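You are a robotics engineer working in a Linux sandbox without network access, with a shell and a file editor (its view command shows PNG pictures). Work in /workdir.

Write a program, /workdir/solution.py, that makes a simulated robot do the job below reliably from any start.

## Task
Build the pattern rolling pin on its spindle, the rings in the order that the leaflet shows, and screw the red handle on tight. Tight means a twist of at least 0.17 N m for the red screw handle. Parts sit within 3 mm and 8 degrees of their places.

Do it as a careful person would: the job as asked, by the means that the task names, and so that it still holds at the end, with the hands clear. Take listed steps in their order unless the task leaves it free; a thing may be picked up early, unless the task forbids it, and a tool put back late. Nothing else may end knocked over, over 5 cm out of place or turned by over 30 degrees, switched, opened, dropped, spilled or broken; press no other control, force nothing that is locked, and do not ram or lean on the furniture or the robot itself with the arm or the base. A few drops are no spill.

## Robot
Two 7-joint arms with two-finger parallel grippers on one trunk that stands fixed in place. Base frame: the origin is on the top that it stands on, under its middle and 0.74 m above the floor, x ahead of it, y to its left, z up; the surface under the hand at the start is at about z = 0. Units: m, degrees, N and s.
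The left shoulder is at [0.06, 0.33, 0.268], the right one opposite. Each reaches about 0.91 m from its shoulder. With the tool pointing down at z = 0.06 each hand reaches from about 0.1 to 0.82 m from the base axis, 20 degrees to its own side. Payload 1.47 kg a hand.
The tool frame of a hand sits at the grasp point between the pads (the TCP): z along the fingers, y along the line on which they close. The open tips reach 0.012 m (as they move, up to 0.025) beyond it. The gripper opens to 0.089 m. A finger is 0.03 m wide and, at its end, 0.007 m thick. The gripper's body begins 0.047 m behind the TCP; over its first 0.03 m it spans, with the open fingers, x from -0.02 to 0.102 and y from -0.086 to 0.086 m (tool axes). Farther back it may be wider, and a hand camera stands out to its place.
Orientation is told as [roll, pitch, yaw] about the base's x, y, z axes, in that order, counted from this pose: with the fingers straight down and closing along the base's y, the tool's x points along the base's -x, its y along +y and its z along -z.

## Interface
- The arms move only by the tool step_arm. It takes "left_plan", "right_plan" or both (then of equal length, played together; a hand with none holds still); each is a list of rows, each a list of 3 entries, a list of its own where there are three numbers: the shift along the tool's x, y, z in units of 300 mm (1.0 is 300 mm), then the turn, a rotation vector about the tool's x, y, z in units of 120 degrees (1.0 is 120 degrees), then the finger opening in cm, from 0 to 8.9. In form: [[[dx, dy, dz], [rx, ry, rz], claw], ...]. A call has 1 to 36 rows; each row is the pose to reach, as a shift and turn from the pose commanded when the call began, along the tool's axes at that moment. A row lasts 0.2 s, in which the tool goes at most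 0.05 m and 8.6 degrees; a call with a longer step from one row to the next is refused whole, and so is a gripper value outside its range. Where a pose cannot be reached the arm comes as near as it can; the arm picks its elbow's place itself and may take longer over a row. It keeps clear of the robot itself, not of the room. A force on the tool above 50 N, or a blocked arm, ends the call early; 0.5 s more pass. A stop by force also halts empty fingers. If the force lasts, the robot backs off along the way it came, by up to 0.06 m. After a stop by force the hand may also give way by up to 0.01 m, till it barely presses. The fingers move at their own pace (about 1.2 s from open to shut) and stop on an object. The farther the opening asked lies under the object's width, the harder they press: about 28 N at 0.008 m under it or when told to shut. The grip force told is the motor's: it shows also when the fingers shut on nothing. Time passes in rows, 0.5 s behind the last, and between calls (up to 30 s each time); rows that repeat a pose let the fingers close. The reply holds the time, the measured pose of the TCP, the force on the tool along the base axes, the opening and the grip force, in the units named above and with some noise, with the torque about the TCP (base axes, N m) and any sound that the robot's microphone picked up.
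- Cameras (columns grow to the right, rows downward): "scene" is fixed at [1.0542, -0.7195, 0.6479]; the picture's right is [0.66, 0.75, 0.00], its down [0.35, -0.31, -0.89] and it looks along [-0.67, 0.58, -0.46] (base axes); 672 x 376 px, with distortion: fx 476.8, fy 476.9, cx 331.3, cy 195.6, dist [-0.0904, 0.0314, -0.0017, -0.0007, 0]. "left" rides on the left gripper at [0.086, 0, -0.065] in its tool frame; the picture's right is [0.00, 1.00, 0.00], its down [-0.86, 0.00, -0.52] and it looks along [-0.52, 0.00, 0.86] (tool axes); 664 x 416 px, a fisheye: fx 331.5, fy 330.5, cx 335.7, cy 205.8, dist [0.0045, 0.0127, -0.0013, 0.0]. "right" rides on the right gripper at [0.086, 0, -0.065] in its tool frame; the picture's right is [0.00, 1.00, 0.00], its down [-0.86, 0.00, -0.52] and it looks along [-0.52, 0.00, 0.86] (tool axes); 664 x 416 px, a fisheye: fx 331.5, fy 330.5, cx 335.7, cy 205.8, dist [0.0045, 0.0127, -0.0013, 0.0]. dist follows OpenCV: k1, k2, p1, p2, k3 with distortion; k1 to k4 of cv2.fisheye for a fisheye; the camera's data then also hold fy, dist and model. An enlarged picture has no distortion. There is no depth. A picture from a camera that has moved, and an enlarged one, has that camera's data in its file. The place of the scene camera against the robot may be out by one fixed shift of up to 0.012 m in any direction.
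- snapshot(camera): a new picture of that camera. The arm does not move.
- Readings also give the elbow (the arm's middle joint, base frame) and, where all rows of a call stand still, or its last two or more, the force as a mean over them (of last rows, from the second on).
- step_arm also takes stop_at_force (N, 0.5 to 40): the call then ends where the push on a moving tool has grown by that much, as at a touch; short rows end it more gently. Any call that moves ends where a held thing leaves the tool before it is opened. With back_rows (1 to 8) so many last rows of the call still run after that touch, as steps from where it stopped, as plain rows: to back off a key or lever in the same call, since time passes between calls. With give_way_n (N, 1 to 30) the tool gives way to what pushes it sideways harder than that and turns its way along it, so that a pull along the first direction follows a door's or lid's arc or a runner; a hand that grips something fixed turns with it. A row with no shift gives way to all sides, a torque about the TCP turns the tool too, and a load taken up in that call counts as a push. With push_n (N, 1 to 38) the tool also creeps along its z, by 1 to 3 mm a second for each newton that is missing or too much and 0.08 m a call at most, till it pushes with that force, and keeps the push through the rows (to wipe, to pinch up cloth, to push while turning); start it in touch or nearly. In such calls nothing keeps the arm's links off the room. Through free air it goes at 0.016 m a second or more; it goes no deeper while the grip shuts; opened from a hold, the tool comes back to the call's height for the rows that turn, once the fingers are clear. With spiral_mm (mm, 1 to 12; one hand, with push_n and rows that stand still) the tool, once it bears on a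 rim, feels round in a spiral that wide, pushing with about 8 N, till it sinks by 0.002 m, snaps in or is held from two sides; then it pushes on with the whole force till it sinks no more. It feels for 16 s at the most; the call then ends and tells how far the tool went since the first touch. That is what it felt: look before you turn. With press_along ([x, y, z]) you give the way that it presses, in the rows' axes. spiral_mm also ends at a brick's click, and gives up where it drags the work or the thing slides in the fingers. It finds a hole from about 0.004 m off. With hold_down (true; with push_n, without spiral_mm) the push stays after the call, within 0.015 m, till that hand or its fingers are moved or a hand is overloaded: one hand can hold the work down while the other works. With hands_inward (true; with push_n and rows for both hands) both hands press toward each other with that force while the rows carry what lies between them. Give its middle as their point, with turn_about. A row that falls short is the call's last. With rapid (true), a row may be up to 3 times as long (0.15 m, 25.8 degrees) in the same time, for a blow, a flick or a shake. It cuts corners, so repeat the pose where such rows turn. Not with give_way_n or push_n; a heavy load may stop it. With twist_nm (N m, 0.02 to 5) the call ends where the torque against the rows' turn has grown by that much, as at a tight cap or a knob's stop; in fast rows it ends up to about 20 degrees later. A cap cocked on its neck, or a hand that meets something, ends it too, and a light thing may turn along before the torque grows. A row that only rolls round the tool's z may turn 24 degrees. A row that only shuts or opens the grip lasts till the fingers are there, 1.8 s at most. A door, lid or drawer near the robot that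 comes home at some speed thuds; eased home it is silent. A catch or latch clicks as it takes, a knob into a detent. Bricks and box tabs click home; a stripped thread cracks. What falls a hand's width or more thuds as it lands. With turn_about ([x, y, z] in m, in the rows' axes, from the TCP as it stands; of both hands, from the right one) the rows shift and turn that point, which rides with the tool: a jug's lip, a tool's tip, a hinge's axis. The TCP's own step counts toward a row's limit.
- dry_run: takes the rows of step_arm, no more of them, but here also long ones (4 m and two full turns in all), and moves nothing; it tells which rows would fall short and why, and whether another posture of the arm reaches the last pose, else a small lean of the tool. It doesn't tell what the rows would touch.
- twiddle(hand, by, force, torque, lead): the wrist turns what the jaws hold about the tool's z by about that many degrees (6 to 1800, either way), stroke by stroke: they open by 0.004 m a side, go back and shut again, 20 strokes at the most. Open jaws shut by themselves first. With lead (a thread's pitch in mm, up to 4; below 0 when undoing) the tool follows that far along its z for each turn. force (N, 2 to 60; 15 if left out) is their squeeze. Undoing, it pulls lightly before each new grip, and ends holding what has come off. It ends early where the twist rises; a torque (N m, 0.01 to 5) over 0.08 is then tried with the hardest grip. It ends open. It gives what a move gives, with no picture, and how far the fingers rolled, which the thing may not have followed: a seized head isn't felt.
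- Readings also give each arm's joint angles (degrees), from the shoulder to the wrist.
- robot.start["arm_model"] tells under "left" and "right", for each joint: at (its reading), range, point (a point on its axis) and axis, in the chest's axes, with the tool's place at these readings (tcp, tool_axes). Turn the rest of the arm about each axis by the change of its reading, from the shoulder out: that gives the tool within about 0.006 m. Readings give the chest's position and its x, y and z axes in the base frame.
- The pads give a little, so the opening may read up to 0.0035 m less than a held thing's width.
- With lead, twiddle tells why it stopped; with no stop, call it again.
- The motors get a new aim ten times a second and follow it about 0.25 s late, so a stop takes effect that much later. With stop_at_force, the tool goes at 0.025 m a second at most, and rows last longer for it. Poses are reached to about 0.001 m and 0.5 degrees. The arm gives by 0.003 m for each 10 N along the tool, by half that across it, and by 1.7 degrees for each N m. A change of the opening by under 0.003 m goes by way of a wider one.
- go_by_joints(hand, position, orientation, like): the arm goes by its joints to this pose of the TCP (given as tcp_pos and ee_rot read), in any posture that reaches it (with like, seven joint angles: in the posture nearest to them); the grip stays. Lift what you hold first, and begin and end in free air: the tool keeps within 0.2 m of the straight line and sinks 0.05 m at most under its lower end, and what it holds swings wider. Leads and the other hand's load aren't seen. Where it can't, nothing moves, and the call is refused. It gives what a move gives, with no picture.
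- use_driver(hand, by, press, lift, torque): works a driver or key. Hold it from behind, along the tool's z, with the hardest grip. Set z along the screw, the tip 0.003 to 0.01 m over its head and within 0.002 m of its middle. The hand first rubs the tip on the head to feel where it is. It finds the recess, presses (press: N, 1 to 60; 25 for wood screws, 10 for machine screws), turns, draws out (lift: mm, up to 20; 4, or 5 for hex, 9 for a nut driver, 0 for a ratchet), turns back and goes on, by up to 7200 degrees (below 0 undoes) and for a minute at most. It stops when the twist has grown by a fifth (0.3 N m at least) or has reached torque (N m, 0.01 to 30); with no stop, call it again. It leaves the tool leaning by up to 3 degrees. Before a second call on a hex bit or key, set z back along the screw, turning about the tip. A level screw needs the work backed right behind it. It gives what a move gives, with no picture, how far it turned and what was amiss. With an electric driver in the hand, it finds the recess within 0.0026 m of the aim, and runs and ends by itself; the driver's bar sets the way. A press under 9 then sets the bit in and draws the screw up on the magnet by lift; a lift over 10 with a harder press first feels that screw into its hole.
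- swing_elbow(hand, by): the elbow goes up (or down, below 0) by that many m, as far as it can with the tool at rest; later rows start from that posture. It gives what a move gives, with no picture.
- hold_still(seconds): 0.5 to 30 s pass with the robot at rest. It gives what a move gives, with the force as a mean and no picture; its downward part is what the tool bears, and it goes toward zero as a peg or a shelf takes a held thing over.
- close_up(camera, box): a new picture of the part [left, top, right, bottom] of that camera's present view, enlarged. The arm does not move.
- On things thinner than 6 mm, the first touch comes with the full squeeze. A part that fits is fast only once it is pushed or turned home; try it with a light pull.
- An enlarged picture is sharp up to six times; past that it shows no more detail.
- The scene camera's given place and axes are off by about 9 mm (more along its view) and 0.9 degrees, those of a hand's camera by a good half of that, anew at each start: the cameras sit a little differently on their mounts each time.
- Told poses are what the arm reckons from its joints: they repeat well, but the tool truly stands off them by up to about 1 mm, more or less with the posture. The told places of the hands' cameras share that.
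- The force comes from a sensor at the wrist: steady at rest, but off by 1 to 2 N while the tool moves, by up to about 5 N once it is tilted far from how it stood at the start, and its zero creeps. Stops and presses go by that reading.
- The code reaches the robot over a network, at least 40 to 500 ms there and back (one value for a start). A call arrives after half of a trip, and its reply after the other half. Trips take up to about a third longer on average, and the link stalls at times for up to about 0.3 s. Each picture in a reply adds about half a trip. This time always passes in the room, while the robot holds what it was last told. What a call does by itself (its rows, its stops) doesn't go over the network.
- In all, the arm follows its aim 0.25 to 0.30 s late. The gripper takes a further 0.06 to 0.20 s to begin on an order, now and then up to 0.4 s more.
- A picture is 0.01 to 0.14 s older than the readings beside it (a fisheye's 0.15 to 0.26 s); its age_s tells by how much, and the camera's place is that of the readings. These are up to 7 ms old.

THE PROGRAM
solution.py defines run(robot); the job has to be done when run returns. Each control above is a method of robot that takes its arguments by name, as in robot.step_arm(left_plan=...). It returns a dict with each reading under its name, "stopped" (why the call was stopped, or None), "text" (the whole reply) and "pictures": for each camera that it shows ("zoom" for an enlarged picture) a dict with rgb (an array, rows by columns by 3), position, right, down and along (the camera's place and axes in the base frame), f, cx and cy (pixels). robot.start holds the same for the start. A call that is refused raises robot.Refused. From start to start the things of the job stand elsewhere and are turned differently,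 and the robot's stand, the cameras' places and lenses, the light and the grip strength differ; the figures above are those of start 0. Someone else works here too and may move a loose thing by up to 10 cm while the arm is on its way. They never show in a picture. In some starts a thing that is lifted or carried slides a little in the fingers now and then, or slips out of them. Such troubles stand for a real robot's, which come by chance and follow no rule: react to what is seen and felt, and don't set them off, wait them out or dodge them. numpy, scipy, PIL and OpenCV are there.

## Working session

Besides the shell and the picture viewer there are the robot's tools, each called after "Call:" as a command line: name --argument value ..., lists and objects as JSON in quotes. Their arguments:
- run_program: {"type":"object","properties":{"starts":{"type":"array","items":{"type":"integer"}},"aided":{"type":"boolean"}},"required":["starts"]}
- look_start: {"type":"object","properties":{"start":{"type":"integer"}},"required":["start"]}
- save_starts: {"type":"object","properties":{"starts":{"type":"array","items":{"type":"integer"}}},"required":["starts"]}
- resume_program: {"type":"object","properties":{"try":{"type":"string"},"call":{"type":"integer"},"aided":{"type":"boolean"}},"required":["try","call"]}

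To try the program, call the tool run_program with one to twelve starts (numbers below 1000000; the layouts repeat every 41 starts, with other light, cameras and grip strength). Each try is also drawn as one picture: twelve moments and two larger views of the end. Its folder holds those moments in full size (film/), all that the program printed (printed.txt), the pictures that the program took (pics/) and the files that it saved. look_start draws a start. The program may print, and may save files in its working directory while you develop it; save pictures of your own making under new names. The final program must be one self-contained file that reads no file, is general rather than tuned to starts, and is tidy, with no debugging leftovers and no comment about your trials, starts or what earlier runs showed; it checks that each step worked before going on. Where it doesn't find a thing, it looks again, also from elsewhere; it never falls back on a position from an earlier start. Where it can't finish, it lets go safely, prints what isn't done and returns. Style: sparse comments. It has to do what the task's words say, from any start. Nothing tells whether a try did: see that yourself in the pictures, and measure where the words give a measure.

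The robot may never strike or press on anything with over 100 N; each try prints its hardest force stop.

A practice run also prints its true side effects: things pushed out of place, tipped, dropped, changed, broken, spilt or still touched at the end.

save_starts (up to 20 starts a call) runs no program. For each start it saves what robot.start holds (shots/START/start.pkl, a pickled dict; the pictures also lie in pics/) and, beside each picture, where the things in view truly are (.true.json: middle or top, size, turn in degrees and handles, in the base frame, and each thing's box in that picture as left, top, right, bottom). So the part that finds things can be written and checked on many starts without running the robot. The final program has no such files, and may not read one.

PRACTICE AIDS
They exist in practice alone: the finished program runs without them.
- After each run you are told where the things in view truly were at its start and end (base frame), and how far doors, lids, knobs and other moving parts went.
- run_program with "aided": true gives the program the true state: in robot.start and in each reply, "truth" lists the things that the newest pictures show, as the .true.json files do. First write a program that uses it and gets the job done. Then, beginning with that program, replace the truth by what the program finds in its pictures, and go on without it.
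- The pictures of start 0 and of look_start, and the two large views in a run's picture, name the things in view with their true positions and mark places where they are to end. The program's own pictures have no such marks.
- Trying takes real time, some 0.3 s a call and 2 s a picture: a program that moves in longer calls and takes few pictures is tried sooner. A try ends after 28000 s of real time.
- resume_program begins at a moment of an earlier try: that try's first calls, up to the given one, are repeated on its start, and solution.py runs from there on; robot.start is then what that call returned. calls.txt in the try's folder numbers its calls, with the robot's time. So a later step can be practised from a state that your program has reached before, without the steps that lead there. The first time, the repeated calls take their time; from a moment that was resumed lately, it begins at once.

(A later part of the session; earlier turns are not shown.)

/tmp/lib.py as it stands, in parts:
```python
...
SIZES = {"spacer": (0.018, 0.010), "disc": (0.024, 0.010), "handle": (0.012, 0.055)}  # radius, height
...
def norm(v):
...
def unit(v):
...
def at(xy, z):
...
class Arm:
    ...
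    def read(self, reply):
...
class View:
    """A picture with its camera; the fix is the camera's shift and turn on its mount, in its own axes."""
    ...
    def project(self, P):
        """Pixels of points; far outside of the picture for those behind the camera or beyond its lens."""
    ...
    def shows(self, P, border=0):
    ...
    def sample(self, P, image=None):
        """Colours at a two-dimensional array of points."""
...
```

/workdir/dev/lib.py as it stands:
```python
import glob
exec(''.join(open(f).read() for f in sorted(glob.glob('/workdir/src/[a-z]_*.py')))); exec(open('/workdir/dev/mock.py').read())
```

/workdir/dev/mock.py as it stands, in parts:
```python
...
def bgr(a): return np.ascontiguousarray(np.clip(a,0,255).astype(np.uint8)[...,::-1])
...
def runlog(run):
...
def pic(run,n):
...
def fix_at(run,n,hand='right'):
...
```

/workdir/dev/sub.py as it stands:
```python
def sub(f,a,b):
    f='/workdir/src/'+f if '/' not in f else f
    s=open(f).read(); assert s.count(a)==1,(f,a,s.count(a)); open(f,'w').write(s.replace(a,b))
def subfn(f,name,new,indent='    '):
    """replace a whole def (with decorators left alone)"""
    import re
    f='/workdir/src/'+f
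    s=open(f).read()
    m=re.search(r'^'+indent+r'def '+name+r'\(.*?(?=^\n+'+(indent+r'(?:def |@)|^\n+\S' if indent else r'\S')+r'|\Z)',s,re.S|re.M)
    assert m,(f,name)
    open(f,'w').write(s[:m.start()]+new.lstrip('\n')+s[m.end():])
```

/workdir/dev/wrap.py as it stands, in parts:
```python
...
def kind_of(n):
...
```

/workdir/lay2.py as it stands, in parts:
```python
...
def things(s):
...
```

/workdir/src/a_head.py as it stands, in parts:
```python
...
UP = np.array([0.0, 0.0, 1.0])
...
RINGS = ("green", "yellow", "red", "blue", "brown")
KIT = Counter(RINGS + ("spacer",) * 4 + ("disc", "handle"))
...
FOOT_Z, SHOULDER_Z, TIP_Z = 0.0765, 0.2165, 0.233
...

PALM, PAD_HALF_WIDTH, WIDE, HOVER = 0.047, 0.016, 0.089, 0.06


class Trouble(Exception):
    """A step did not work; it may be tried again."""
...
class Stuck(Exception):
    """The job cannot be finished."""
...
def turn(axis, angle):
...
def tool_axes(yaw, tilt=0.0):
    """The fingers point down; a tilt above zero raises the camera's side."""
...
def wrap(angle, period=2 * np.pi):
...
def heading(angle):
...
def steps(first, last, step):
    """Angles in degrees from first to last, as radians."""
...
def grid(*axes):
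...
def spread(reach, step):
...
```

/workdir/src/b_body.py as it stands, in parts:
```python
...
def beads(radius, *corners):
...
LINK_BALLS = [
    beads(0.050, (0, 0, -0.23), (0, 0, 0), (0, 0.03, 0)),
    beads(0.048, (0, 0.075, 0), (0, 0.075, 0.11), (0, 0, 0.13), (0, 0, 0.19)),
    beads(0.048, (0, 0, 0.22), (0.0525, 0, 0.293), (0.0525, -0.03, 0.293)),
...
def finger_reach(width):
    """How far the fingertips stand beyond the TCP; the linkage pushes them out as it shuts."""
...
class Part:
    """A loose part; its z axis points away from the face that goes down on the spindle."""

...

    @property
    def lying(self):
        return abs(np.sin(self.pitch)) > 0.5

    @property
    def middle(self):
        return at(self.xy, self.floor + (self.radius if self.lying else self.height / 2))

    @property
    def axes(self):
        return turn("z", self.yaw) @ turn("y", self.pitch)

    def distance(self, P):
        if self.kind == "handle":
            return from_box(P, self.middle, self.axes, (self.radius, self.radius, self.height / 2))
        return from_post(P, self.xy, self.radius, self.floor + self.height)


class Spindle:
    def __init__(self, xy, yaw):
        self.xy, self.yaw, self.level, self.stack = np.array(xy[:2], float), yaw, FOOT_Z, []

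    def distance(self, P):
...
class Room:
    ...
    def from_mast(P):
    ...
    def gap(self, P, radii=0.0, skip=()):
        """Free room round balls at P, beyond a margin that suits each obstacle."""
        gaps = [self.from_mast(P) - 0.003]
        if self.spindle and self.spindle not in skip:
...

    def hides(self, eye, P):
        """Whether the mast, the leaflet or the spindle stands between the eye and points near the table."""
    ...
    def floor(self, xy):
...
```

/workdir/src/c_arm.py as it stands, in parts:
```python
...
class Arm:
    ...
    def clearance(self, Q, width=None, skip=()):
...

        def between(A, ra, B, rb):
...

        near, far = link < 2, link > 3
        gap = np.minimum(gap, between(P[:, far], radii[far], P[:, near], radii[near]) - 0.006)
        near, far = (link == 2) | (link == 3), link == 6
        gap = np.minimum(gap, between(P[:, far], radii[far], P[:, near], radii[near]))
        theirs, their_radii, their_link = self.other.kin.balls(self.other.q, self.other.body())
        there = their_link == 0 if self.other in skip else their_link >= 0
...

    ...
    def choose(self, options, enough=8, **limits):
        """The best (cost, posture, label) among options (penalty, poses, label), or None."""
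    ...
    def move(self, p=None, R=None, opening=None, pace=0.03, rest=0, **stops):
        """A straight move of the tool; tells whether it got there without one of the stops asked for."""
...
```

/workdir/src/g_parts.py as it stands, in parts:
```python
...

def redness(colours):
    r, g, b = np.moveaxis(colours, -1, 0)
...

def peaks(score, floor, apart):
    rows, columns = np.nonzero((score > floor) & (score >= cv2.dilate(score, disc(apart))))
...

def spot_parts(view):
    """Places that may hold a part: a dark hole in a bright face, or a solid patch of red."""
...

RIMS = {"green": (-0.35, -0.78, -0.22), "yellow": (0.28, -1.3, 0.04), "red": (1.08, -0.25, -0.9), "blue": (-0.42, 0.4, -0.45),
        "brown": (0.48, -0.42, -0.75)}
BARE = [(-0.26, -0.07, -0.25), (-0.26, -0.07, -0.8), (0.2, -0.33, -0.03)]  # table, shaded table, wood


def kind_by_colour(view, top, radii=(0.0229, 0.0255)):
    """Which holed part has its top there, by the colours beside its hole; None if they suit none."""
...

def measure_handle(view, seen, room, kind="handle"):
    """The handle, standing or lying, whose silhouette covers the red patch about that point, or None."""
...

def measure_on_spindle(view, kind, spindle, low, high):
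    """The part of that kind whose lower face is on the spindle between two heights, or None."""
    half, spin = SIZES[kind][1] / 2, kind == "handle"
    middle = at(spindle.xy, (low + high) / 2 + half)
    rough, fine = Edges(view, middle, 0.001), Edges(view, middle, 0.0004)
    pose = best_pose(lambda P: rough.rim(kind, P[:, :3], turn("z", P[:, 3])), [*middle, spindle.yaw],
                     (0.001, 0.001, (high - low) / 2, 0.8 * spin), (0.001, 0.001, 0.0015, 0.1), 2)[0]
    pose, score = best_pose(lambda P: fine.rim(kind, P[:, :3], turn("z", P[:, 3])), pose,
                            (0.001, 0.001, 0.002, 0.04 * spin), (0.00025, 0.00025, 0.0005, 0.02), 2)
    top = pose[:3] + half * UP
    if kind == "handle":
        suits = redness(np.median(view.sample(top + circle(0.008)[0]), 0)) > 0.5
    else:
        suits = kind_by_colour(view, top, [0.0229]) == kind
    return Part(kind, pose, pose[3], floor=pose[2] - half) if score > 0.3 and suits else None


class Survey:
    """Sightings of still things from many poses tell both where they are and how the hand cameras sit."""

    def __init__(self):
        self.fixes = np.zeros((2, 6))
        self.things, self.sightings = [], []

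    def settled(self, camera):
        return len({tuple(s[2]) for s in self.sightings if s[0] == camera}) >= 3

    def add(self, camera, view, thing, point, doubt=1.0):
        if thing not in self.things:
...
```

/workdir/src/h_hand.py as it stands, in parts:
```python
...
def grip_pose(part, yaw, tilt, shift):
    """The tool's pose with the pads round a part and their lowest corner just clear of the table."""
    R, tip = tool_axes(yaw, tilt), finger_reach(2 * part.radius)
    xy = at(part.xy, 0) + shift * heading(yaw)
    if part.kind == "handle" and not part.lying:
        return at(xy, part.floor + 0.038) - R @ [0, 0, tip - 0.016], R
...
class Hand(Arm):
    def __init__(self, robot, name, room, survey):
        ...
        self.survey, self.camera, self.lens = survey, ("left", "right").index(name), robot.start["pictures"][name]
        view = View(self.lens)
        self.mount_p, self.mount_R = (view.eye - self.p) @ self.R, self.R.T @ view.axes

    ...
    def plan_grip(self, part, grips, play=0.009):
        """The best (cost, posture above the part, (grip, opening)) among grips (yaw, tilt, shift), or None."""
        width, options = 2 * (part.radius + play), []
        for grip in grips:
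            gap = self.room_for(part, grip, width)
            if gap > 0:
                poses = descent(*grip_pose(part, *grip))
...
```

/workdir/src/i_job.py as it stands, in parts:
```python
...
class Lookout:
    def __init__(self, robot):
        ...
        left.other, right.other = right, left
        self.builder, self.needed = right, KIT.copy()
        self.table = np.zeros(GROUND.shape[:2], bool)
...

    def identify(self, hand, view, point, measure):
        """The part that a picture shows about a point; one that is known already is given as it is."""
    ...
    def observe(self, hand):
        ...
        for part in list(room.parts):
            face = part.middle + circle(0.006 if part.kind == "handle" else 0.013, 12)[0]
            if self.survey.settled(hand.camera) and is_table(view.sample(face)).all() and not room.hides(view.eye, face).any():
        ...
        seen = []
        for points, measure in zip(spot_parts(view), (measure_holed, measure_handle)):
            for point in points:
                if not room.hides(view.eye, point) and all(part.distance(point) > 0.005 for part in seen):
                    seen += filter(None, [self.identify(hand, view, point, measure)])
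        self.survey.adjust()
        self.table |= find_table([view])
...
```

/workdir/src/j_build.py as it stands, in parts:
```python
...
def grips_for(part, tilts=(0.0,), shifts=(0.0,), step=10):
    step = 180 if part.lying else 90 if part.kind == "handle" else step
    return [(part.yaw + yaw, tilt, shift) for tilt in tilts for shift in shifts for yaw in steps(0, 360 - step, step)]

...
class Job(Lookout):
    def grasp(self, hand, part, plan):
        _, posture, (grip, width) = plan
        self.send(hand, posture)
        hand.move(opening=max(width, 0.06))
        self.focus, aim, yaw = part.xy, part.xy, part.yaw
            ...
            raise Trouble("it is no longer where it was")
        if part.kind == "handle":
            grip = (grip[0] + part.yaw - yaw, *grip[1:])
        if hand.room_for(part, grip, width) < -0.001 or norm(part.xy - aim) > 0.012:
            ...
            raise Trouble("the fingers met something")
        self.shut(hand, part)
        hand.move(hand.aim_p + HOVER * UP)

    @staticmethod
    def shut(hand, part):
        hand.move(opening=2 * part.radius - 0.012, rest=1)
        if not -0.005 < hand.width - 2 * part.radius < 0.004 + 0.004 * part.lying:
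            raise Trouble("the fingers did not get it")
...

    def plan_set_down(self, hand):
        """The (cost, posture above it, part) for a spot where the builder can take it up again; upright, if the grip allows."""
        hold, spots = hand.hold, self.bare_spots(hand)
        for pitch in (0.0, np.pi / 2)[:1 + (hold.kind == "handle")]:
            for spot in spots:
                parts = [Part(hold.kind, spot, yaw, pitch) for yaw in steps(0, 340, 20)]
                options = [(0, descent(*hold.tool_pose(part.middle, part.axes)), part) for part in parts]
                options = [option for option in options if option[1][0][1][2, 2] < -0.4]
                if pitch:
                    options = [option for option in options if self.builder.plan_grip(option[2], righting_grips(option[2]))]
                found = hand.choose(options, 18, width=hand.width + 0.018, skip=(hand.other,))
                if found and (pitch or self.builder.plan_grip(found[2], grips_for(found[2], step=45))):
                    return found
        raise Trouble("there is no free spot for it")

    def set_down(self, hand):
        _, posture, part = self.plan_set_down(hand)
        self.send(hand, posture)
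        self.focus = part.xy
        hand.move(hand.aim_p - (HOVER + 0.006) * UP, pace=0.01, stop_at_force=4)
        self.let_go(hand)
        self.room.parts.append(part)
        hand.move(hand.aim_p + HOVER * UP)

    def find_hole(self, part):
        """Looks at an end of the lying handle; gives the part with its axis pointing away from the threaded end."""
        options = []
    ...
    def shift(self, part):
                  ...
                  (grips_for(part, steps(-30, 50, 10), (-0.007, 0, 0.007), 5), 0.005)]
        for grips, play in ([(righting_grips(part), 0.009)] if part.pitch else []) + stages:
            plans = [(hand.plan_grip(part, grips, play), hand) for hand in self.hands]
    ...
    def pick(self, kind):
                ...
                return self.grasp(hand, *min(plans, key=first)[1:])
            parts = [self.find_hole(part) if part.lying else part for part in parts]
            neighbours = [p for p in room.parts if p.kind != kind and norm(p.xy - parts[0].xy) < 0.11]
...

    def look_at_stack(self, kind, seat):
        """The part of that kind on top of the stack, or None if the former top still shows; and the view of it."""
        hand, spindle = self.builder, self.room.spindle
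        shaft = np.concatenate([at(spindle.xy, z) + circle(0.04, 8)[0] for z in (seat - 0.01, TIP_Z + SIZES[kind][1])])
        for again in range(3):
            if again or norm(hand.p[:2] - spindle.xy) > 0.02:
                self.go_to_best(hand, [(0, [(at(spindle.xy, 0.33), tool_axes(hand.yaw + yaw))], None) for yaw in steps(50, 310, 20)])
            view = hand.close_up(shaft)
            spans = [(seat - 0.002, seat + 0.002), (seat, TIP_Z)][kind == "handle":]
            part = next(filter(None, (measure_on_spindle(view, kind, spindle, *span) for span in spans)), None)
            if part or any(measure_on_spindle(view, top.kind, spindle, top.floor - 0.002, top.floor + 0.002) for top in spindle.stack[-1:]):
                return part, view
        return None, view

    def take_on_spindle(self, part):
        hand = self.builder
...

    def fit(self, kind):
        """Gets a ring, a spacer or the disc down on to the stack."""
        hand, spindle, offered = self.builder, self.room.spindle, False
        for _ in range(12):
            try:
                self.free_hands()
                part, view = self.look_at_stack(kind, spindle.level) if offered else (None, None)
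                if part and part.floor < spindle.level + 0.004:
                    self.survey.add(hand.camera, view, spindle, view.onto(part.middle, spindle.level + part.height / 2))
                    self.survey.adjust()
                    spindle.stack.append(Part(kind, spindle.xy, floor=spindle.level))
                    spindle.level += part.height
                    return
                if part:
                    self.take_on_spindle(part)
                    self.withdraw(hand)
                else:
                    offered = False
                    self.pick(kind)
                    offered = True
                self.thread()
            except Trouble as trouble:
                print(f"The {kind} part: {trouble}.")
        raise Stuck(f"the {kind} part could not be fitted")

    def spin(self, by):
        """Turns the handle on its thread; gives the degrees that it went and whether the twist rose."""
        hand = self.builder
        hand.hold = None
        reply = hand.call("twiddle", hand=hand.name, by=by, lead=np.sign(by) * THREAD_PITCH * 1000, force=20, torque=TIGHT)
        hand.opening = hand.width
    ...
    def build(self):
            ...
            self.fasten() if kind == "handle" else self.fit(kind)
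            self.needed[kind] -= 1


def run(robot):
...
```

View /workdir/pics/m.png

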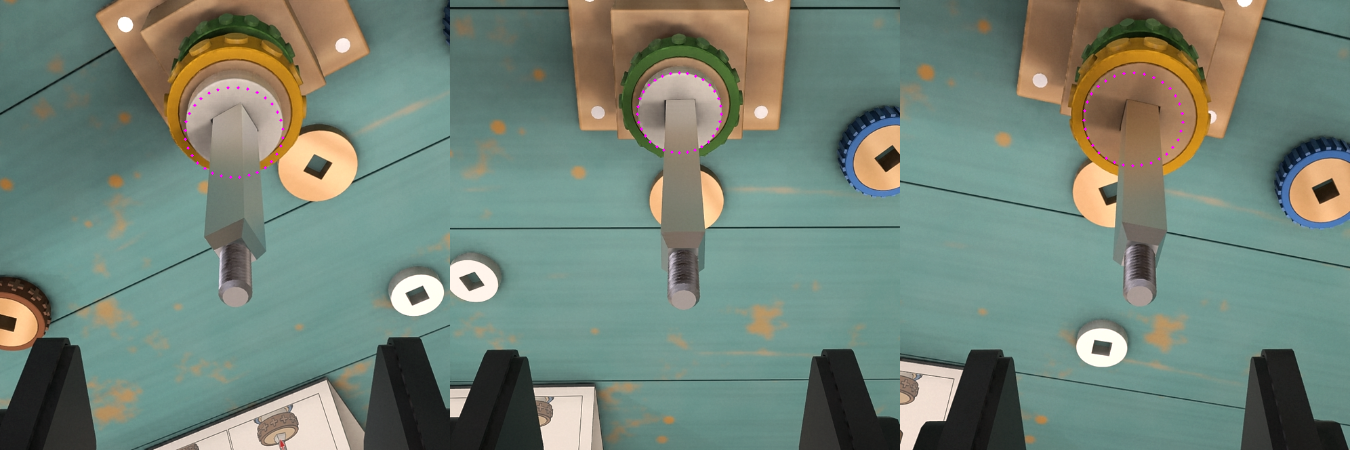

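```bash
cd /workdir && cat > dev/stacks.py <<'E'
exec(open('dev/lib.py').read())
import re
def stacks(pats):
  for pat in pats:
   for d in sorted(glob.glob(f'runs/{pat}*')):
    run=d[5:]
    if not glob.glob(d+'/log.pkl') or not glob.glob(d+'/dev.txt'): continue
    L=runlog(run); xy=None; seen=set()
    for l in open(d+'/dev.txt'):
        m=re.search(r'lowered to .* \[(.*)\]',l) or re.search(r'spindle \[(.*?)\]',l)
        if m: xy=np.array(m[1].split(),float)
        m=re.match(r'#(\d+) \S+ stack (\w+)',l)
        if m and L[int(m[1])][2].get('truth'):
            n=int(m[1]); T=[t for t in L[n][2]['truth'] if kind_of(t['name']) and norm(np.array(t['centre'][:2])-xy)<.01]
            if not T: continue
            top=max(T,key=lambda t:t['centre'][2]); key=(top['name'],top['centre'][2])
            if key in seen: continue
            seen.add(key)
            yield run,n,View(pic(run,n),fix_at(run,n,L[n][1]['camera'])),Spindle(xy,np.radians(things(int(run.split('start')[1])%41)[0]['yaw']*0)),kind_of(top['name']),np.array(top['centre']),T
E
cat > /tmp/t.py <<'E'
exec(open('dev/stacks.py').read())
from collections import defaultdict
S=defaultdict(list)
for run,n,v,sp,k,c,T in stacks(['014','015','016','018','020']):
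    if k=='handle': continue
    near=circle(1)[1]; near=near[near@unit((v.eye-c)*[1,1,0])>-.2]
    top=at(sp.xy,c[2]+SIZES[k][1]/2)
    f=np.median(v.sample(top+.0135*near),0); key='spacer' if k=='spacer' else 'wood'
    S[key].append([*shade(f,1)[:2],f[1]])
    if k=='spacer':
        near=near[near@unit((v.eye-c)*[1,1,0])>.6]
        f=np.median(v.sample(at(sp.xy,c[2])+.018*near),0);S['wall'].append([*shade(f,1)[:2],f[1]])
        f=np.median(v.sample(at(sp.xy,c[2]-.005)+.0198*near),0);S['outside'].append([*shade(f,1)[:2],f[1]])
for k,v in S.items(): print(k,len(v));print(np.percentile(v,[0,5,50,95,100],axis=0).round(2).T)
E
python3 /tmp/t.py
```

```text
wood 73
[[  0.22   0.24   0.28   0.31   0.34]
 [ -0.42  -0.4   -0.34  -0.3   -0.29]
 [ 78.21  97.52 138.97 164.07 172.99]]
spacer 55
[[  0.04   0.05   0.08   0.1    0.12]
 [ -0.1   -0.09  -0.07  -0.06  -0.  ]
 [144.49 166.15 199.47 231.45 239.17]]
wall 55
[[  0.04   0.08   0.13   0.22   0.27]
 [ -0.3   -0.27  -0.14  -0.02   0.01]
 [ 83.03 108.54 140.91 161.63 168.08]]
outside 55
[[  0.15   0.22   0.27   0.31   0.33]
 [ -0.4   -0.38  -0.32  -0.29  -0.16]
 [ 77.55 104.8  131.84 160.24 167.64]]
```

```bash
cd /workdir && cat > /tmp/e.py <<'E'
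exec(open('dev/sub.py').read())
subfn('g_parts.py','measure_on_spindle','''
def measure_on_spindle(view, kind, spindle, low, high):
    """The part of that kind whose lower face is on the spindle between two heights, or None."""
    radius, height = SIZES[kind]
    middle, spin = at(spindle.xy, (low + high + height) / 2), kind == "handle"
    grey = greyness(blur(view.rgb, 1.5))

    def scorer(gap):
        def score(poses):
            pose = poses[:, :3], turn("z", poses[:, 3])
            if kind != "spacer":
                return edges.rim(kind, *pose)
            face = view.sample(pose[0][:, None] + height / 2 * UP + circle(radius - 0.0015)[0], grey).mean(-1)
            return face * (edges.rim(kind, *pose) + edges.prism(circle(radius), height, *pose)) / 1.5

        edges = Edges(view, middle, gap)
        return score

    pose = best_pose(scorer(0.001), [*middle, spindle.yaw], (0.001, 0.001, (high - low) / 2, 0.8 * spin), (0.001, 0.001, 0.0015, 0.1), 2)[0]
    pose, fit = best_pose(scorer(0.0004), pose, (0.001, 0.001, 0.002, 0.04 * spin), (0.00025, 0.00025, 0.0005, 0.02), 2)
    top = pose[:3] + height / 2 * UP
    if kind == "handle":
        suits = redness(np.median(view.sample(top + circle(0.008)[0]), 0)) > 0.5
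    else:
        is_grey = np.median(view.sample(top + circle(0.0135)[0], grey)) > 0.5
        suits = is_grey if kind == "spacer" else not is_grey and kind_by_colour(view, top, [0.0229]) == kind
    return Part(kind, pose, pose[3], floor=pose[2] - height / 2) if fit > 0.25 and suits else None
''','')
sub('g_parts.py','''def peaks(''','''def greyness(colours):
    return np.clip((0.22 - norm(shade(colours, 1)[..., :2] - [0.07, -0.06])) / 0.1, 0, 1).astype(np.float32)


def peaks(''')
E
python3 /tmp/e.py
cat > dev/stk.py <<'E'
exec(open('dev/stacks.py').read())
from collections import defaultdict
S=defaultdict(list); order="green spacer yellow spacer red spacer blue spacer brown disc handle".split()
seats=FOOT_Z+np.cumsum([0]+[SIZES[k][1] for k in order]); seats[-2]=SHOULDER_Z
_bp=best_pose
def best_pose(*a):
    global FIT
    r=_bp(*a);FIT=r[1];return r
for run,n,v,sp,k,c,T in stacks(sys.argv[1:]):
    b=c[2]-SIZES[k][1]/2; i=abs(seats[:-1]-b).argmin()
    if order[i]!=k or abs(seats[i]-b)>.002: print(run,n,'odd',k,b,getattr(measure_on_spindle(v,k,sp,.1,TIP_Z),'floor',None)); continue
    seat=seats[i]
    p=measure_on_spindle(v,k,sp,seat-.002,seat+.002) if k!='handle' else measure_on_spindle(v,k,sp,seat,TIP_Z)
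    if not p: print(run,n,'MISS',k,FIT)
    else: S[k if k not in RINGS else 'ring'].append([FIT,(p.floor-seat)*1000,*(p.xy-sp.xy)*1000])
    if i<10:
        for span in ((seats[i+1]-.002,seats[i+1]+.002),(seats[i+1],TIP_Z)):
            p=measure_on_spindle(v,order[i+1],sp,*span)
            if p: print(run,n,'FALSE next',order[i+1],p.floor,FIT)
    if i and measure_on_spindle(v,order[i-1],sp,seats[i-1]-.002,seats[i-1]+.002): print(run,n,'FALSE former',order[i-1],FIT)
for k,v in S.items(): print(k,len(v));print(np.percentile(v,[0,5,50,95,100],axis=0).round(2).T)
E
time python3 dev/stk.py 014 015 016 018 020
```

```text
014_start0 259 FALSE former disc 0.54881203
015_start37 233 FALSE next disc 0.21475 0.26382062
018_start1 272 FALSE next disc 0.21275 0.2849353
018_start1 340 FALSE former disc 0.5950767
018_start10 440 FALSE former disc 0.55878365
018_start20 380 FALSE former disc 0.60201937
018_start23 270 FALSE former disc 0.6089201
020_start24 184 odd spacer 0.133 0.133
020_start30 370 FALSE next disc 0.2070833333333333 0.26317495
020_start38 301 FALSE former disc 0.62913054
ring 64
[[ 0.67  0.7   0.8   0.9   0.95]
 [-1.67 -1.14 -0.17  0.67  2.  ]
 [-1.92 -0.57  0.25  1.08  1.75]
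 [-1.58 -0.75  0.04  0.8   1.5 ]]
spacer 54
[[ 0.63  0.67  0.79  0.87  0.88]
 [-1.67 -1.33  0.    1.06  1.5 ]
 [-0.92 -0.78  0.17  0.95  1.42]
 [-2.   -1.23  0.    1.    2.42]]
disc 9
[[ 0.62  0.63  0.69  0.77  0.77]
 [-1.67 -1.67 -1.17 -0.53 -0.33]
 [-0.67 -0.6   0.25  1.25  1.58]
 [-0.58 -0.55  0.08  0.48  0.58]]
handle 9
[[ 0.73  0.73  0.76  0.78  0.79]
 [-0.58 -0.52 -0.08  0.38  0.58]
 [-0.83 -0.73  0.08  0.47  0.5 ]
 [-1.08 -0.98 -0.42  0.18  0.25]]
real	0m23.831s
user	0m22.446s
sys	0m1.576s
```

```bash
cd /workdir && grep -B4 -A16 "thread TROUBLE" runs/020_start25/dev.txt | sed -e 's/ fix \[.*//' | cut -c1-130; grep -h "slipped" runs/0*/printed.txt | wc -l; for r in $(grep -l "offer TROUBLE it slipped" runs/0*/dev.txt); do n=$(grep "offer TROUBLE it slipped" $r | cut -d' ' -f1 | tr -d '#'); for k in $n; do python3 dev/calls.py $(echo $r | cut -d/ -f2) $k $k | cut -c1-100; done; done
```

```text
#122 189s GRASP right red [ 0.2988 -0.0544] cost 0.3 [215.   0.] 0.0 [ 53.  -5.  -4. 150.  -1.  35.  15.]
#127 196s observe right [ 0.3  -0.05  0.08] seen 1 known 7 worst 0.7 red
#133 208s    go_by_joints {'stopped': 'stopped (right hand): the held thing left the tool; the commanded pose is now the measured 
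#133 208s offer TROUBLE it slipped out of the fingers
#133 208s thread TROUBLE it slipped out of the fingers
#135 211s stack red None
#140 216s observe right [0.26 0.1  0.46] seen 4 known 6 worst 2.8 handle
#144 222s observe right [0.18 0.1  0.46] seen 6 known 6 worst 2.8 handle
#149 227s observe right [ 0.34 -0.2   0.46] seen 6 known 6 worst 2.9 handle
#155 234s observe right [0.26 0.2  0.46] seen 6 known 6 worst 2.9 handle
#163 245s observe right [ 0.26 -0.5   0.46] seen 0 known 6 worst 0.0 
#167 252s observe right [ 0.58 -0.5   0.46] seen 0 known 6 worst 0.0 
#169 255s park right [ -0. -25.   0.  69.  -0.  90.  12.]
#169 255s REFUSED go_by_joints it found no way there; nothing moved [ 53. -55.  30.  70.  -8. 118. -87.]
#171 259s REFUSED go_by_joints it found no way there; nothing moved [ 26. -85.  15.  70. -15. 115. -31.]
#173 263s    like off [ 27.  18.  37.  -4. -33.  17.  25.]
#180 268s observe left [0.26 0.5  0.46] seen 7 known 6 worst 279.4 handle
#185 274s observe left [0.1  0.5  0.46] seen 4 known 6 worst 275.6 handle
#192 283s observe left [0.58 0.4  0.46] seen 6 known 6 worst 1.9 spacer
#192 283s cpu 23
7
203 go_by_joints right [ 0.273 -0.012  0.283] -> [0.2739, -0.012, 0.2831] [0.2, 0.1, -168.9] 0.0433 
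76 go_by_joints right [ 0.4   -0.07   0.288] -> [0.3997, -0.0639, 0.2866] [-0.5, 0.3, 174.4] 0.0235 
107 go_by_joints right [ 0.509 -0.198  0.283] -> [0.5145, -0.1957, 0.0948] [0.5, 0.6, -131.3] 0.0425
282 go_by_joints right [ 0.398 -0.021  0.203] -> [0.2659, -0.049, 0.0846] [0.1, -0.1, -48.0] 0.036 [
117 step_arm right 1 rows [0. 0. 0.] [0. 0. 0.] 2.4 -> [0.2314, 0.0481, 0.2877] [0.1, 0.0, 12.8] 0.0
133 go_by_joints right [0.231 0.15  0.285] -> [0.2306, 0.1501, 0.2855] [0.1, 0.3, -118.9] 0.043 [0.4
```

```bash
cd /workdir && cat > /tmp/t.py <<'E'
exec(open('dev/lib.py').read())
run='020_start25';out=[]
for n,(name,kw,r) in runlog(run).items():
    if n>135 and name in('snapshot','close_up') and r.get('truth'):
        t=[t for t in r['truth'] if 'diamond' in t['name']]
        if not t: continue
        v=View(pic(run,n),fix_at(run,n,kw['camera'])); pt=np.array(t[0]['centre'])
        if not v.shows(pt,5): continue
        print(n,name,t[0],norm(pt-v.eye).round(2))
        u=v.project(pt).astype(int); R=int(.07*v.picture['f']/norm(pt-v.eye)); im=np.pad(bgr(v.rgb),((R,R),(R,R),(0,0)))[u[1]:u[1]+2*R,u[0]:u[0]+2*R]
        out.append(cv2.resize(im,(220,220)))
while len(out)%6: out.append(out[0]*0)
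cv2.imwrite('pics/m.png',np.vstack([np.hstack(out[i:i+6]) for i in range(0,len(out),6)]))
E
python3 /tmp/t.py | cut -c1-200 | tail -4
```

```text
185 close_up {'name': 'red diamond ring', 'centre': [0.411, -0.027, 0.027], 'size': [0.055, 0.055, 0.018], 'yaw': 126.0, 'tilt': 90, 'foot_top_z': [-0.006, 0.061]} 0.83
189 snapshot {'name': 'red diamond ring', 'centre': [0.411, -0.027, 0.027], 'size': [0.055, 0.055, 0.018], 'yaw': 126.0, 'tilt': 90, 'foot_top_z': [-0.006, 0.061]} 0.71
190 close_up {'name': 'red diamond ring', 'centre': [0.411, -0.027, 0.027], 'size': [0.055, 0.055, 0.018], 'yaw': 126.0, 'tilt': 90, 'foot_top_z': [-0.006, 0.061]} 0.71
192 close_up {'name': 'red diamond ring', 'centre': [0.411, -0.027, 0.027], 'size': [0.055, 0.055, 0.018], 'yaw': 126.0, 'tilt': 90, 'foot_top_z': [-0.006, 0.061]} 0.71
```

View /workdir/pics/m.png

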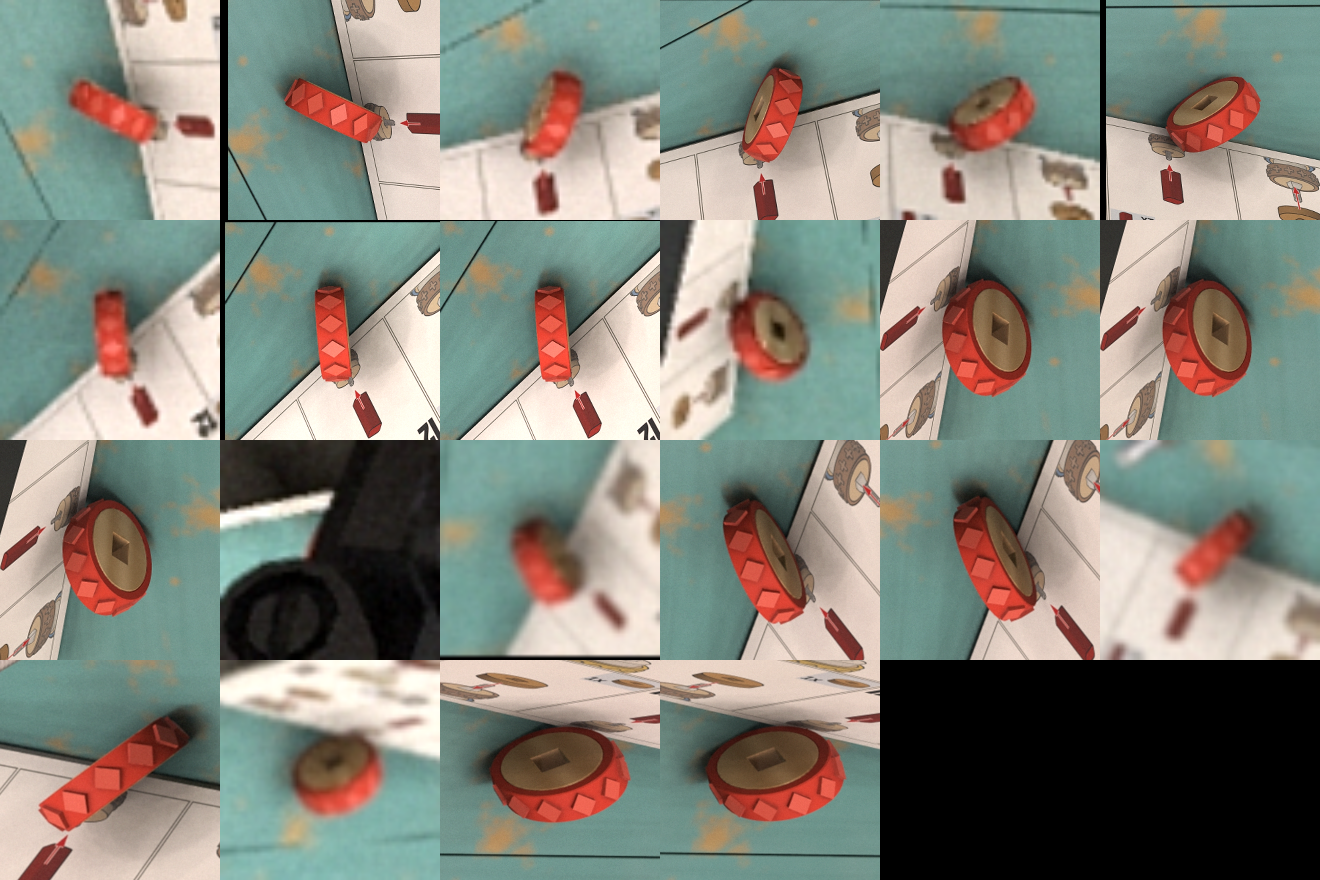

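```bash
cd /workdir && cat > /tmp/e.py <<'E'
exec(open('dev/sub.py').read())
# body model
sub('b_body.py','''    beads(0.050, (0, 0, -0.23), (0, 0, 0), (0, 0.03, 0)),
''','''    np.r_[beads(0.062, (0, 0, -0.235)), beads(0.050, (0, 0, -0.19), (0, 0, 0), (0, 0.03, 0))],
''')
sub('c_arm.py','''        near, far = link < 2, link > 3
        gap = np.minimum(gap, between(P[:, far], radii[far], P[:, near], radii[near]) - 0.006)
        near, far = (link == 2) | (link == 3), link == 6
        gap = np.minimum(gap, between(P[:, far], radii[far], P[:, near], radii[near]))
''','''        for near, far, margin in ((link == 0, link > 3, 0.022), (link == 0, link == 5, 0.036), (link == 1, link > 3, 0.012),
                                  ((link == 2) | (link == 3), link == 6, 0.0)):
            gap = np.minimum(gap, between(P[:, far], radii[far], P[:, near], radii[near]) - margin)
''')
sub('b_body.py','self.from_mast(P) - 0.003]','self.from_mast(P) - 0.007]')
sub('b_body.py','''        self.xy, self.yaw, self.level, self.stack = np.array(xy[:2], float), yaw, FOOT_Z, []
''','''        self.xy, self.yaw, self.level = np.array(xy[:2], float), yaw, FOOT_Z
''')
sub('b_body.py','''    @property
    def middle(self):''','''    @property
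    def on_edge(self):
        return self.lying and self.kind != "handle"

    @property
    def span(self):
        """Its width between the pads."""
        return self.height if self.on_edge else 2 * self.radius

    @property
    def middle(self):''')
sub('b_body.py','''        if self.kind == "handle":
            return from_box''','''        if self.kind == "handle" or self.on_edge:
            return from_box''')
# perception
sub('g_parts.py','fit > 0.25 and suits','fit > 0.42 and suits')
sub('g_parts.py','''RIMS = {"green": (-0.35, -0.78, -0.22), "yellow": (0.28, -1.3, 0.04), "red": (1.08, -0.25, -0.9), "blue": (-0.42, 0.4, -0.45),
        "brown": (0.48, -0.42, -0.75)}
BARE = [(-0.26, -0.07, -0.25), (-0.26, -0.07, -0.8), (0.2, -0.33, -0.03)]  # table, shaded table, wood


''','')
sub('g_parts.py','''def redness(''','''RIMS = {"green": (-0.35, -0.78, -0.22), "yellow": (0.28, -1.3, 0.04), "red": (1.08, -0.25, -0.9), "blue": (-0.42, 0.4, -0.45),
        "brown": (0.48, -0.42, -0.75)}
BARE = [(-0.26, -0.07, -0.25), (-0.26, -0.07, -0.8), (0.2, -0.33, -0.03)]  # table, shaded table, wood


def redness(''')
sub('g_parts.py','''def peaks(''','''def likeness(kind, colours):
    """How much colours look like the side of a part of that kind."""
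    if kind in ("handle", "spacer"):
        return (redness if kind == "handle" else greyness)(colours)
    hue = np.array(RIMS.get(kind, (0.24, -0.4))[:2])
    return np.clip((0.12 + 0.25 * norm(hue) - norm(shade(colours, 1)[..., :2] - hue)) / 0.1 + 0.5, 0, 1).astype(np.float32)


def peaks(''')
subfn('g_parts.py','spot_parts','''
def spot_parts(view, solids):
    """Places that may hold a part, each with its kind: None for a dark hole in a bright face, else a solid of that colour."""
    step, reach = 0.0015, 0.1 + view.eye[2]
    P = grid(view.eye[0] + spread(reach, step), view.eye[1] + spread(reach, step), [0.014])[:, :, 0]
    colours = blur(view.sample(P), 1.2)
    table, red = is_table(colours), colours[..., 0]
    near = (norm(P[..., :2] - view.eye[:2]) < reach) & (cv2.blur(table.astype(np.float32), (71, 71)) > 0.2)
    around = np.min([np.roll(red * ~table, np.round(heading(a)[:2] * 0.013 / step).astype(int), (0, 1)) for a in steps(0, 330, 30)], axis=0)
    holed = blur((around - red) / (around + 20), 1) * (around > 70) * (red > 5)
    spots = [(point, None) for point in P[peaks(holed * near, 0.08, 12)]]
    for kind in solids:
        depth = cv2.distanceTransform((likeness(kind, colours) > 0.5).astype(np.uint8), cv2.DIST_L2, 3) * step
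        depth = blur(depth, 3) * near
        spots += [(point, kind) for point in P[peaks(depth, 0.22 * min(SIZES[kind][1], 0.023), 25)]]
    return spots
''','')
subfn('g_parts.py','measure_handle','''
def measure_solid(view, seen, room, kind):
    """The handle, or another part on its edge, whose silhouette covers the coloured patch about that point; or None."""
    scale = 0.0008 / (norm(seen - view.eye) / view.picture["f"])
    corner = view.project(seen) - 80 * scale
    rgb = cv2.warpAffine(blur(view.rgb, max(0.4 * scale, 0.8)), np.c_[np.eye(2) * scale, corner], (160, 160),
                         flags=cv2.INTER_LINEAR | cv2.WARP_INVERSE_MAP)
    (radius, height), handle = SIZES[kind], kind == "handle"
    alike = np.maximum(likeness(kind, rgb), likeness("disc", rgb) * (kind in RINGS))
    outline = handle_outline(circle(1, 16)[1] @ turn("z", 0.2)) if handle else circle(radius - 0.001, 20)[0]
    body = np.r_[outline + height / 2 * UP, outline - height / 2 * UP]

    def mask(points):
        hull = cv2.convexHull(np.round(16 * (view.project(points) - corner) / scale).astype(np.int32))
        return cv2.fillConvexPoly(np.zeros((160, 160), np.uint8), hull, 1, shift=4)

    def cover(poses):
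        return np.array([cv2.mean(worth, m)[0] * cv2.countNonZero(m) for m in map(mask, placed(points, poses))])

    fits, worth = [], 2 * alike - 1
    for pitch, turns in ((np.pi / 2, 1.5), (0.0, 0.6))[:1 + handle]:
        part = Part(kind, seen, pitch=pitch, floor=room.floor(seen))
        points = body @ turn("y", pitch).T + part.middle[2] * UP
        pose, score = best_pose(cover, view.onto(seen, part.middle[2]) * [1, 1, 0], (0.02, 0.02, turns), (0.004, 0.004, 0.3))
        part.xy, part.yaw, points = pose[:2], pose[2], placed(points, pose)
        whole, top = mask(points), mask(points[points[:, 2] > points[:, 2].max() - 0.002])
        lit = (cv2.mean(rgb, top)[0] + 1) / (cv2.mean(rgb, whole)[0] + 1)
        fits.append((score * np.clip(lit, 1, 1.6) ** 0.35, part, whole, points))
    _, part, whole, points = max(fits, key=first)
    around = cv2.dilate(whole, disc(6)) - cv2.dilate(whole, disc(2))
    clear = view.shows(points, 2).all() and (rgb.max(-1)[around > 0] < 50).mean() < 0.12
    if not part.lying and norm(seen - view.eye) < 0.25 and end_is_holed(view, part, 1):
        part.pitch = np.pi
    return part if clear and cv2.mean(alike, whole)[0] > 0.75 and cv2.mean(alike, around)[0] < 0.3 else None
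''','')
subfn('i_job.py','identify','''
    def identify(self, hand, view, point, solid):
        """The part that a picture shows about a point; one that is known already is given as it is."""
        room, distance, measure = self.room, norm(point - view.eye), measure_solid if solid else measure_holed
        leeway = 0.003 + 0.012 * distance if self.survey.settled(hand.camera) else 0.028
        fellows = [p for p in room.parts if solid == (p.kind if p.kind == "handle" or p.on_edge else None)]
        known = min(fellows, key=lambda p: norm(p.xy - view.onto(point, p.middle[2])[:2]), default=None)
        missing = self.needed - Counter(p.kind for p in room.parts)
        if distance < 0.25:
            part = measure(view, point, room, solid)
        elif known and norm(known.xy - view.onto(point, known.middle[2])[:2]) < 0.028:
            part = measure(view, point, room, known.kind)
        elif distance < 1.7 * view.eye[2] and (missing[solid] if solid else missing):
            view = hand.close_up(point + circle(0.06, 8)[0])
            part = measure(view, point, room, solid)
        else:
            part = None
        if part is None or not self.needed[part.kind]:
            return None
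        top = part.middle + (not solid) * part.height / 2 * UP
        if known and (known.kind, known.pitch) == (part.kind, part.pitch) and norm(known.xy - part.xy) < leeway:
            known.yaw += wrap(part.yaw - known.yaw, np.pi if part.lying else np.pi / 2)
            part = known
        else:
            room.parts = [p for p in room.parts if norm(p.xy - part.xy) > 0.028 and (p.kind != part.kind or KIT[p.kind] > 1)]
            room.parts.append(part)
        self.survey.add(hand.camera, view, part, top, 3 if solid else 1)
        return part
''')
sub('i_job.py','''circle(0.006 if part.kind == "handle" else 0.013, 12)[0]''','''circle(0.004 if part.kind == "handle" or part.on_edge else 0.013, 12)[0]''')
sub('i_job.py','''        for points, measure in zip(spot_parts(view), (measure_holed, measure_handle)):
            for point in points:
                if not room.hides(view.eye, point) and all(part.distance(point) > 0.005 for part in seen):
                    seen += filter(None, [self.identify(hand, view, point, measure)])
''','''        for point, solid in spot_parts(view, [*self.dropped - {"handle"}, "handle"]):
            sight = view.onto(point, np.array([0.014, 0.03, 0.045]))
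            taken = any(part.distance(sight).min() < 0.005 for part in seen)
            if not taken and not room.hides(view.eye, sight[1 if solid else 0]):
                seen += filter(None, [self.identify(hand, view, point, solid)])
''')
sub('i_job.py','self.builder, self.needed = right, KIT.copy()','self.builder, self.needed, self.dropped = right, KIT.copy(), set()')
# grips
sub('h_hand.py','''    R, tip = tool_axes(yaw, tilt), finger_reach(2 * part.radius)
    xy = at(part.xy, 0) + shift * heading(yaw)
''','''    R, tip = tool_axes(yaw, tilt), finger_reach(part.span)
    xy = at(part.xy, 0) + shift * heading(yaw)
    if part.on_edge:
        return at(xy, part.middle[2]) - R @ [0, 0, tip + 0.2 * part.radius], R
''')
sub('h_hand.py','''        width, options = 2 * (part.radius + play), []
        for grip in grips:
            gap = self.room_for(part, grip, width)
            if gap > 0:''','''        width, options = part.span + 2 * play, []
        failed = Counter(round(tilt, 1) for xy, tilt in self.failed_grips if norm(xy - part.xy) < 0.012)
        for grip in grips:
            gap = self.room_for(part, grip, width)
            if gap > 0 and failed[round(grip[1], 1)] < 2:''')
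sub('h_hand.py','''        view = View(self.lens)
''','''        self.failed_grips, view = [], View(self.lens)
''')
sub('j_build.py','''    return [(part.yaw + yaw, tilt, shift) for''','''    return [(part.yaw + part.on_edge * np.pi / 2 + yaw, tilt, shift) for''')
sub('j_build.py','''        self.send(hand, posture)
        hand.move(opening=max(width, 0.06))''','''        hand.failed_grips.append((part.xy, grip[1]))
        self.send(hand, posture)
        hand.move(opening=max(width, 0.06))''')
sub('j_build.py','''        if part.kind == "handle":
            grip = (''','''        if part.kind == "handle" or part.on_edge:
            grip = (''')
sub('j_build.py','''        self.shut(hand, part)
        hand.move(hand.aim_p + HOVER * UP)
''','''        self.shut(hand, part)
        hand.failed_grips.pop()
        hand.move(hand.aim_p + HOVER * UP)
''')
sub('j_build.py','''        hand.move(opening=2 * part.radius - 0.012, rest=1)
        if not -0.005 < hand.width - 2 * part.radius < 0.004''','''        hand.move(opening=part.span - 0.012, rest=1)
        if not -0.005 < hand.width - part.span < 0.004''')
subfn('j_build.py','plan_set_down','''
    def plan_set_down(self, hand):
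        """The (cost, posture above it, part) for a spot where the builder can take it up again; upright, if the grip allows."""
        hold, spots = hand.hold, self.bare_spots(hand)
        for pitch in (0.0, np.pi / 2 if hold.kind == "handle" else TOPPLING):
            for spot in spots:
                parts = [Part(hold.kind, spot, yaw, pitch) for yaw in steps(0, 340, 20)]
                options = [(0, descent(*hold.tool_pose(part.middle, part.axes)), part) for part in parts]
                options = [option for option in options if option[1][0][1][2, 2] < -0.4]
                fallen = pitch == np.pi / 2
                if fallen:
                    options = [option for option in options if self.builder.plan_grip(option[2], righting_grips(option[2]))]
                found = hand.choose(options, 18, width=hand.width + 0.018, skip=(hand.other,))
                upright = found and Part(hold.kind, spot, found[2].yaw)
                if found and (fallen or self.builder.plan_grip(upright, grips_for(upright, step=45))):
                    return found
        raise Trouble("there is no free spot for it")
''')
sub('j_build.py','''        self.let_go(hand)
        self.room.parts.append(part)
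''','''        self.let_go(hand)
        if part.on_edge:
            hand.move(hand.aim_p - 0.035 * hand.R[:, 2], pace=0.008)
            part = Part(part.kind, part.middle - 0.5 * part.radius * heading(part.yaw))
        self.room.parts.append(part)
''')
sub('j_build.py','''0.009)] if part.pitch else []) + stages''','''0.009)] if part.pitch and not part.on_edge else []) + stages''')
sub('j_build.py','''self.find_hole(part) if part.lying else part''','''self.find_hole(part) if part.lying and not part.on_edge else part''')
sub('a_head.py','''0.089, 0.06
''','''0.089, 0.06
TOPPLING = np.radians(55)  # a ring that is let go at this slant falls flat
''')
subfn('j_build.py','look_at_stack','''
    def look_at_stack(self, kind, seat):
        """The part of that kind on top of the stack, or None if three looks do not show it; and the view of it."""
        hand, spindle = self.builder, self.room.spindle
        shaft = np.concatenate([at(spindle.xy, z) + circle(0.04, 8)[0] for z in (seat, TIP_Z + SIZES[kind][1])])
        spans = [(seat - 0.002, seat + 0.002), (seat, TIP_Z)][kind == "handle":]
        for again in range(3):
            if again or norm(hand.p[:2] - spindle.xy) > 0.02:
                self.go_to_best(hand, [(0, [(at(spindle.xy, 0.33), tool_axes(hand.yaw + yaw))], None) for yaw in steps(50, 310, 20)])
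            view = hand.close_up(shaft)
            part = next(filter(None, (measure_on_spindle(view, kind, spindle, *span) for span in spans)), None)
            if part:
                break
        return part, view
''')
subfn('j_build.py','fit','''
    def fit(self, kind):
        """Gets a ring, a spacer or the disc down on to the stack."""
        hand, spindle, offered, threaded = self.builder, self.room.spindle, False, False
        for _ in range(14):
            try:
                self.free_hands()
                part, view = self.look_at_stack(kind, spindle.level) if offered else (None, None)
                if part and part.floor < spindle.level + 0.004:
                    self.survey.add(hand.camera, view, spindle, view.onto(part.middle, spindle.level + part.height / 2))
                    self.survey.adjust()
                    spindle.level += part.height
                    return
                if part:
                    self.take_on_spindle(part)
                    threaded = False
                    self.withdraw(hand)
                elif threaded:
                    raise Trouble("it cannot be made out on the stack")
                else:
                    offered = False
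                    self.pick(kind)
                    offered = True
                self.thread()
                threaded = True
            except Trouble as trouble:
                print(f"The {kind} part: {trouble}.")
                self.dropped = {kind}
        raise Stuck(f"the {kind} part could not be fitted")
''')
sub('j_build.py','''            self.needed[kind] -= 1
''','''            self.needed[kind] -= 1
            self.dropped = set()
''')
E
python3 /tmp/e.py; grep -n "measure_handle\|spot_parts" -r dev/*.py src | cut -c1-120
```

```text
dev/cls.py:15:            pts=[pt for pt in spot_parts(v)[0] if not room.hides(v.eye,pt)]; last=(pts,v.eye); tot['cand']
src/g_parts.py:33:def spot_parts(view, solids):
src/i_job.py:93:        for point, solid in spot_parts(view, [*self.dropped - {"handle"}, "handle"]):
```

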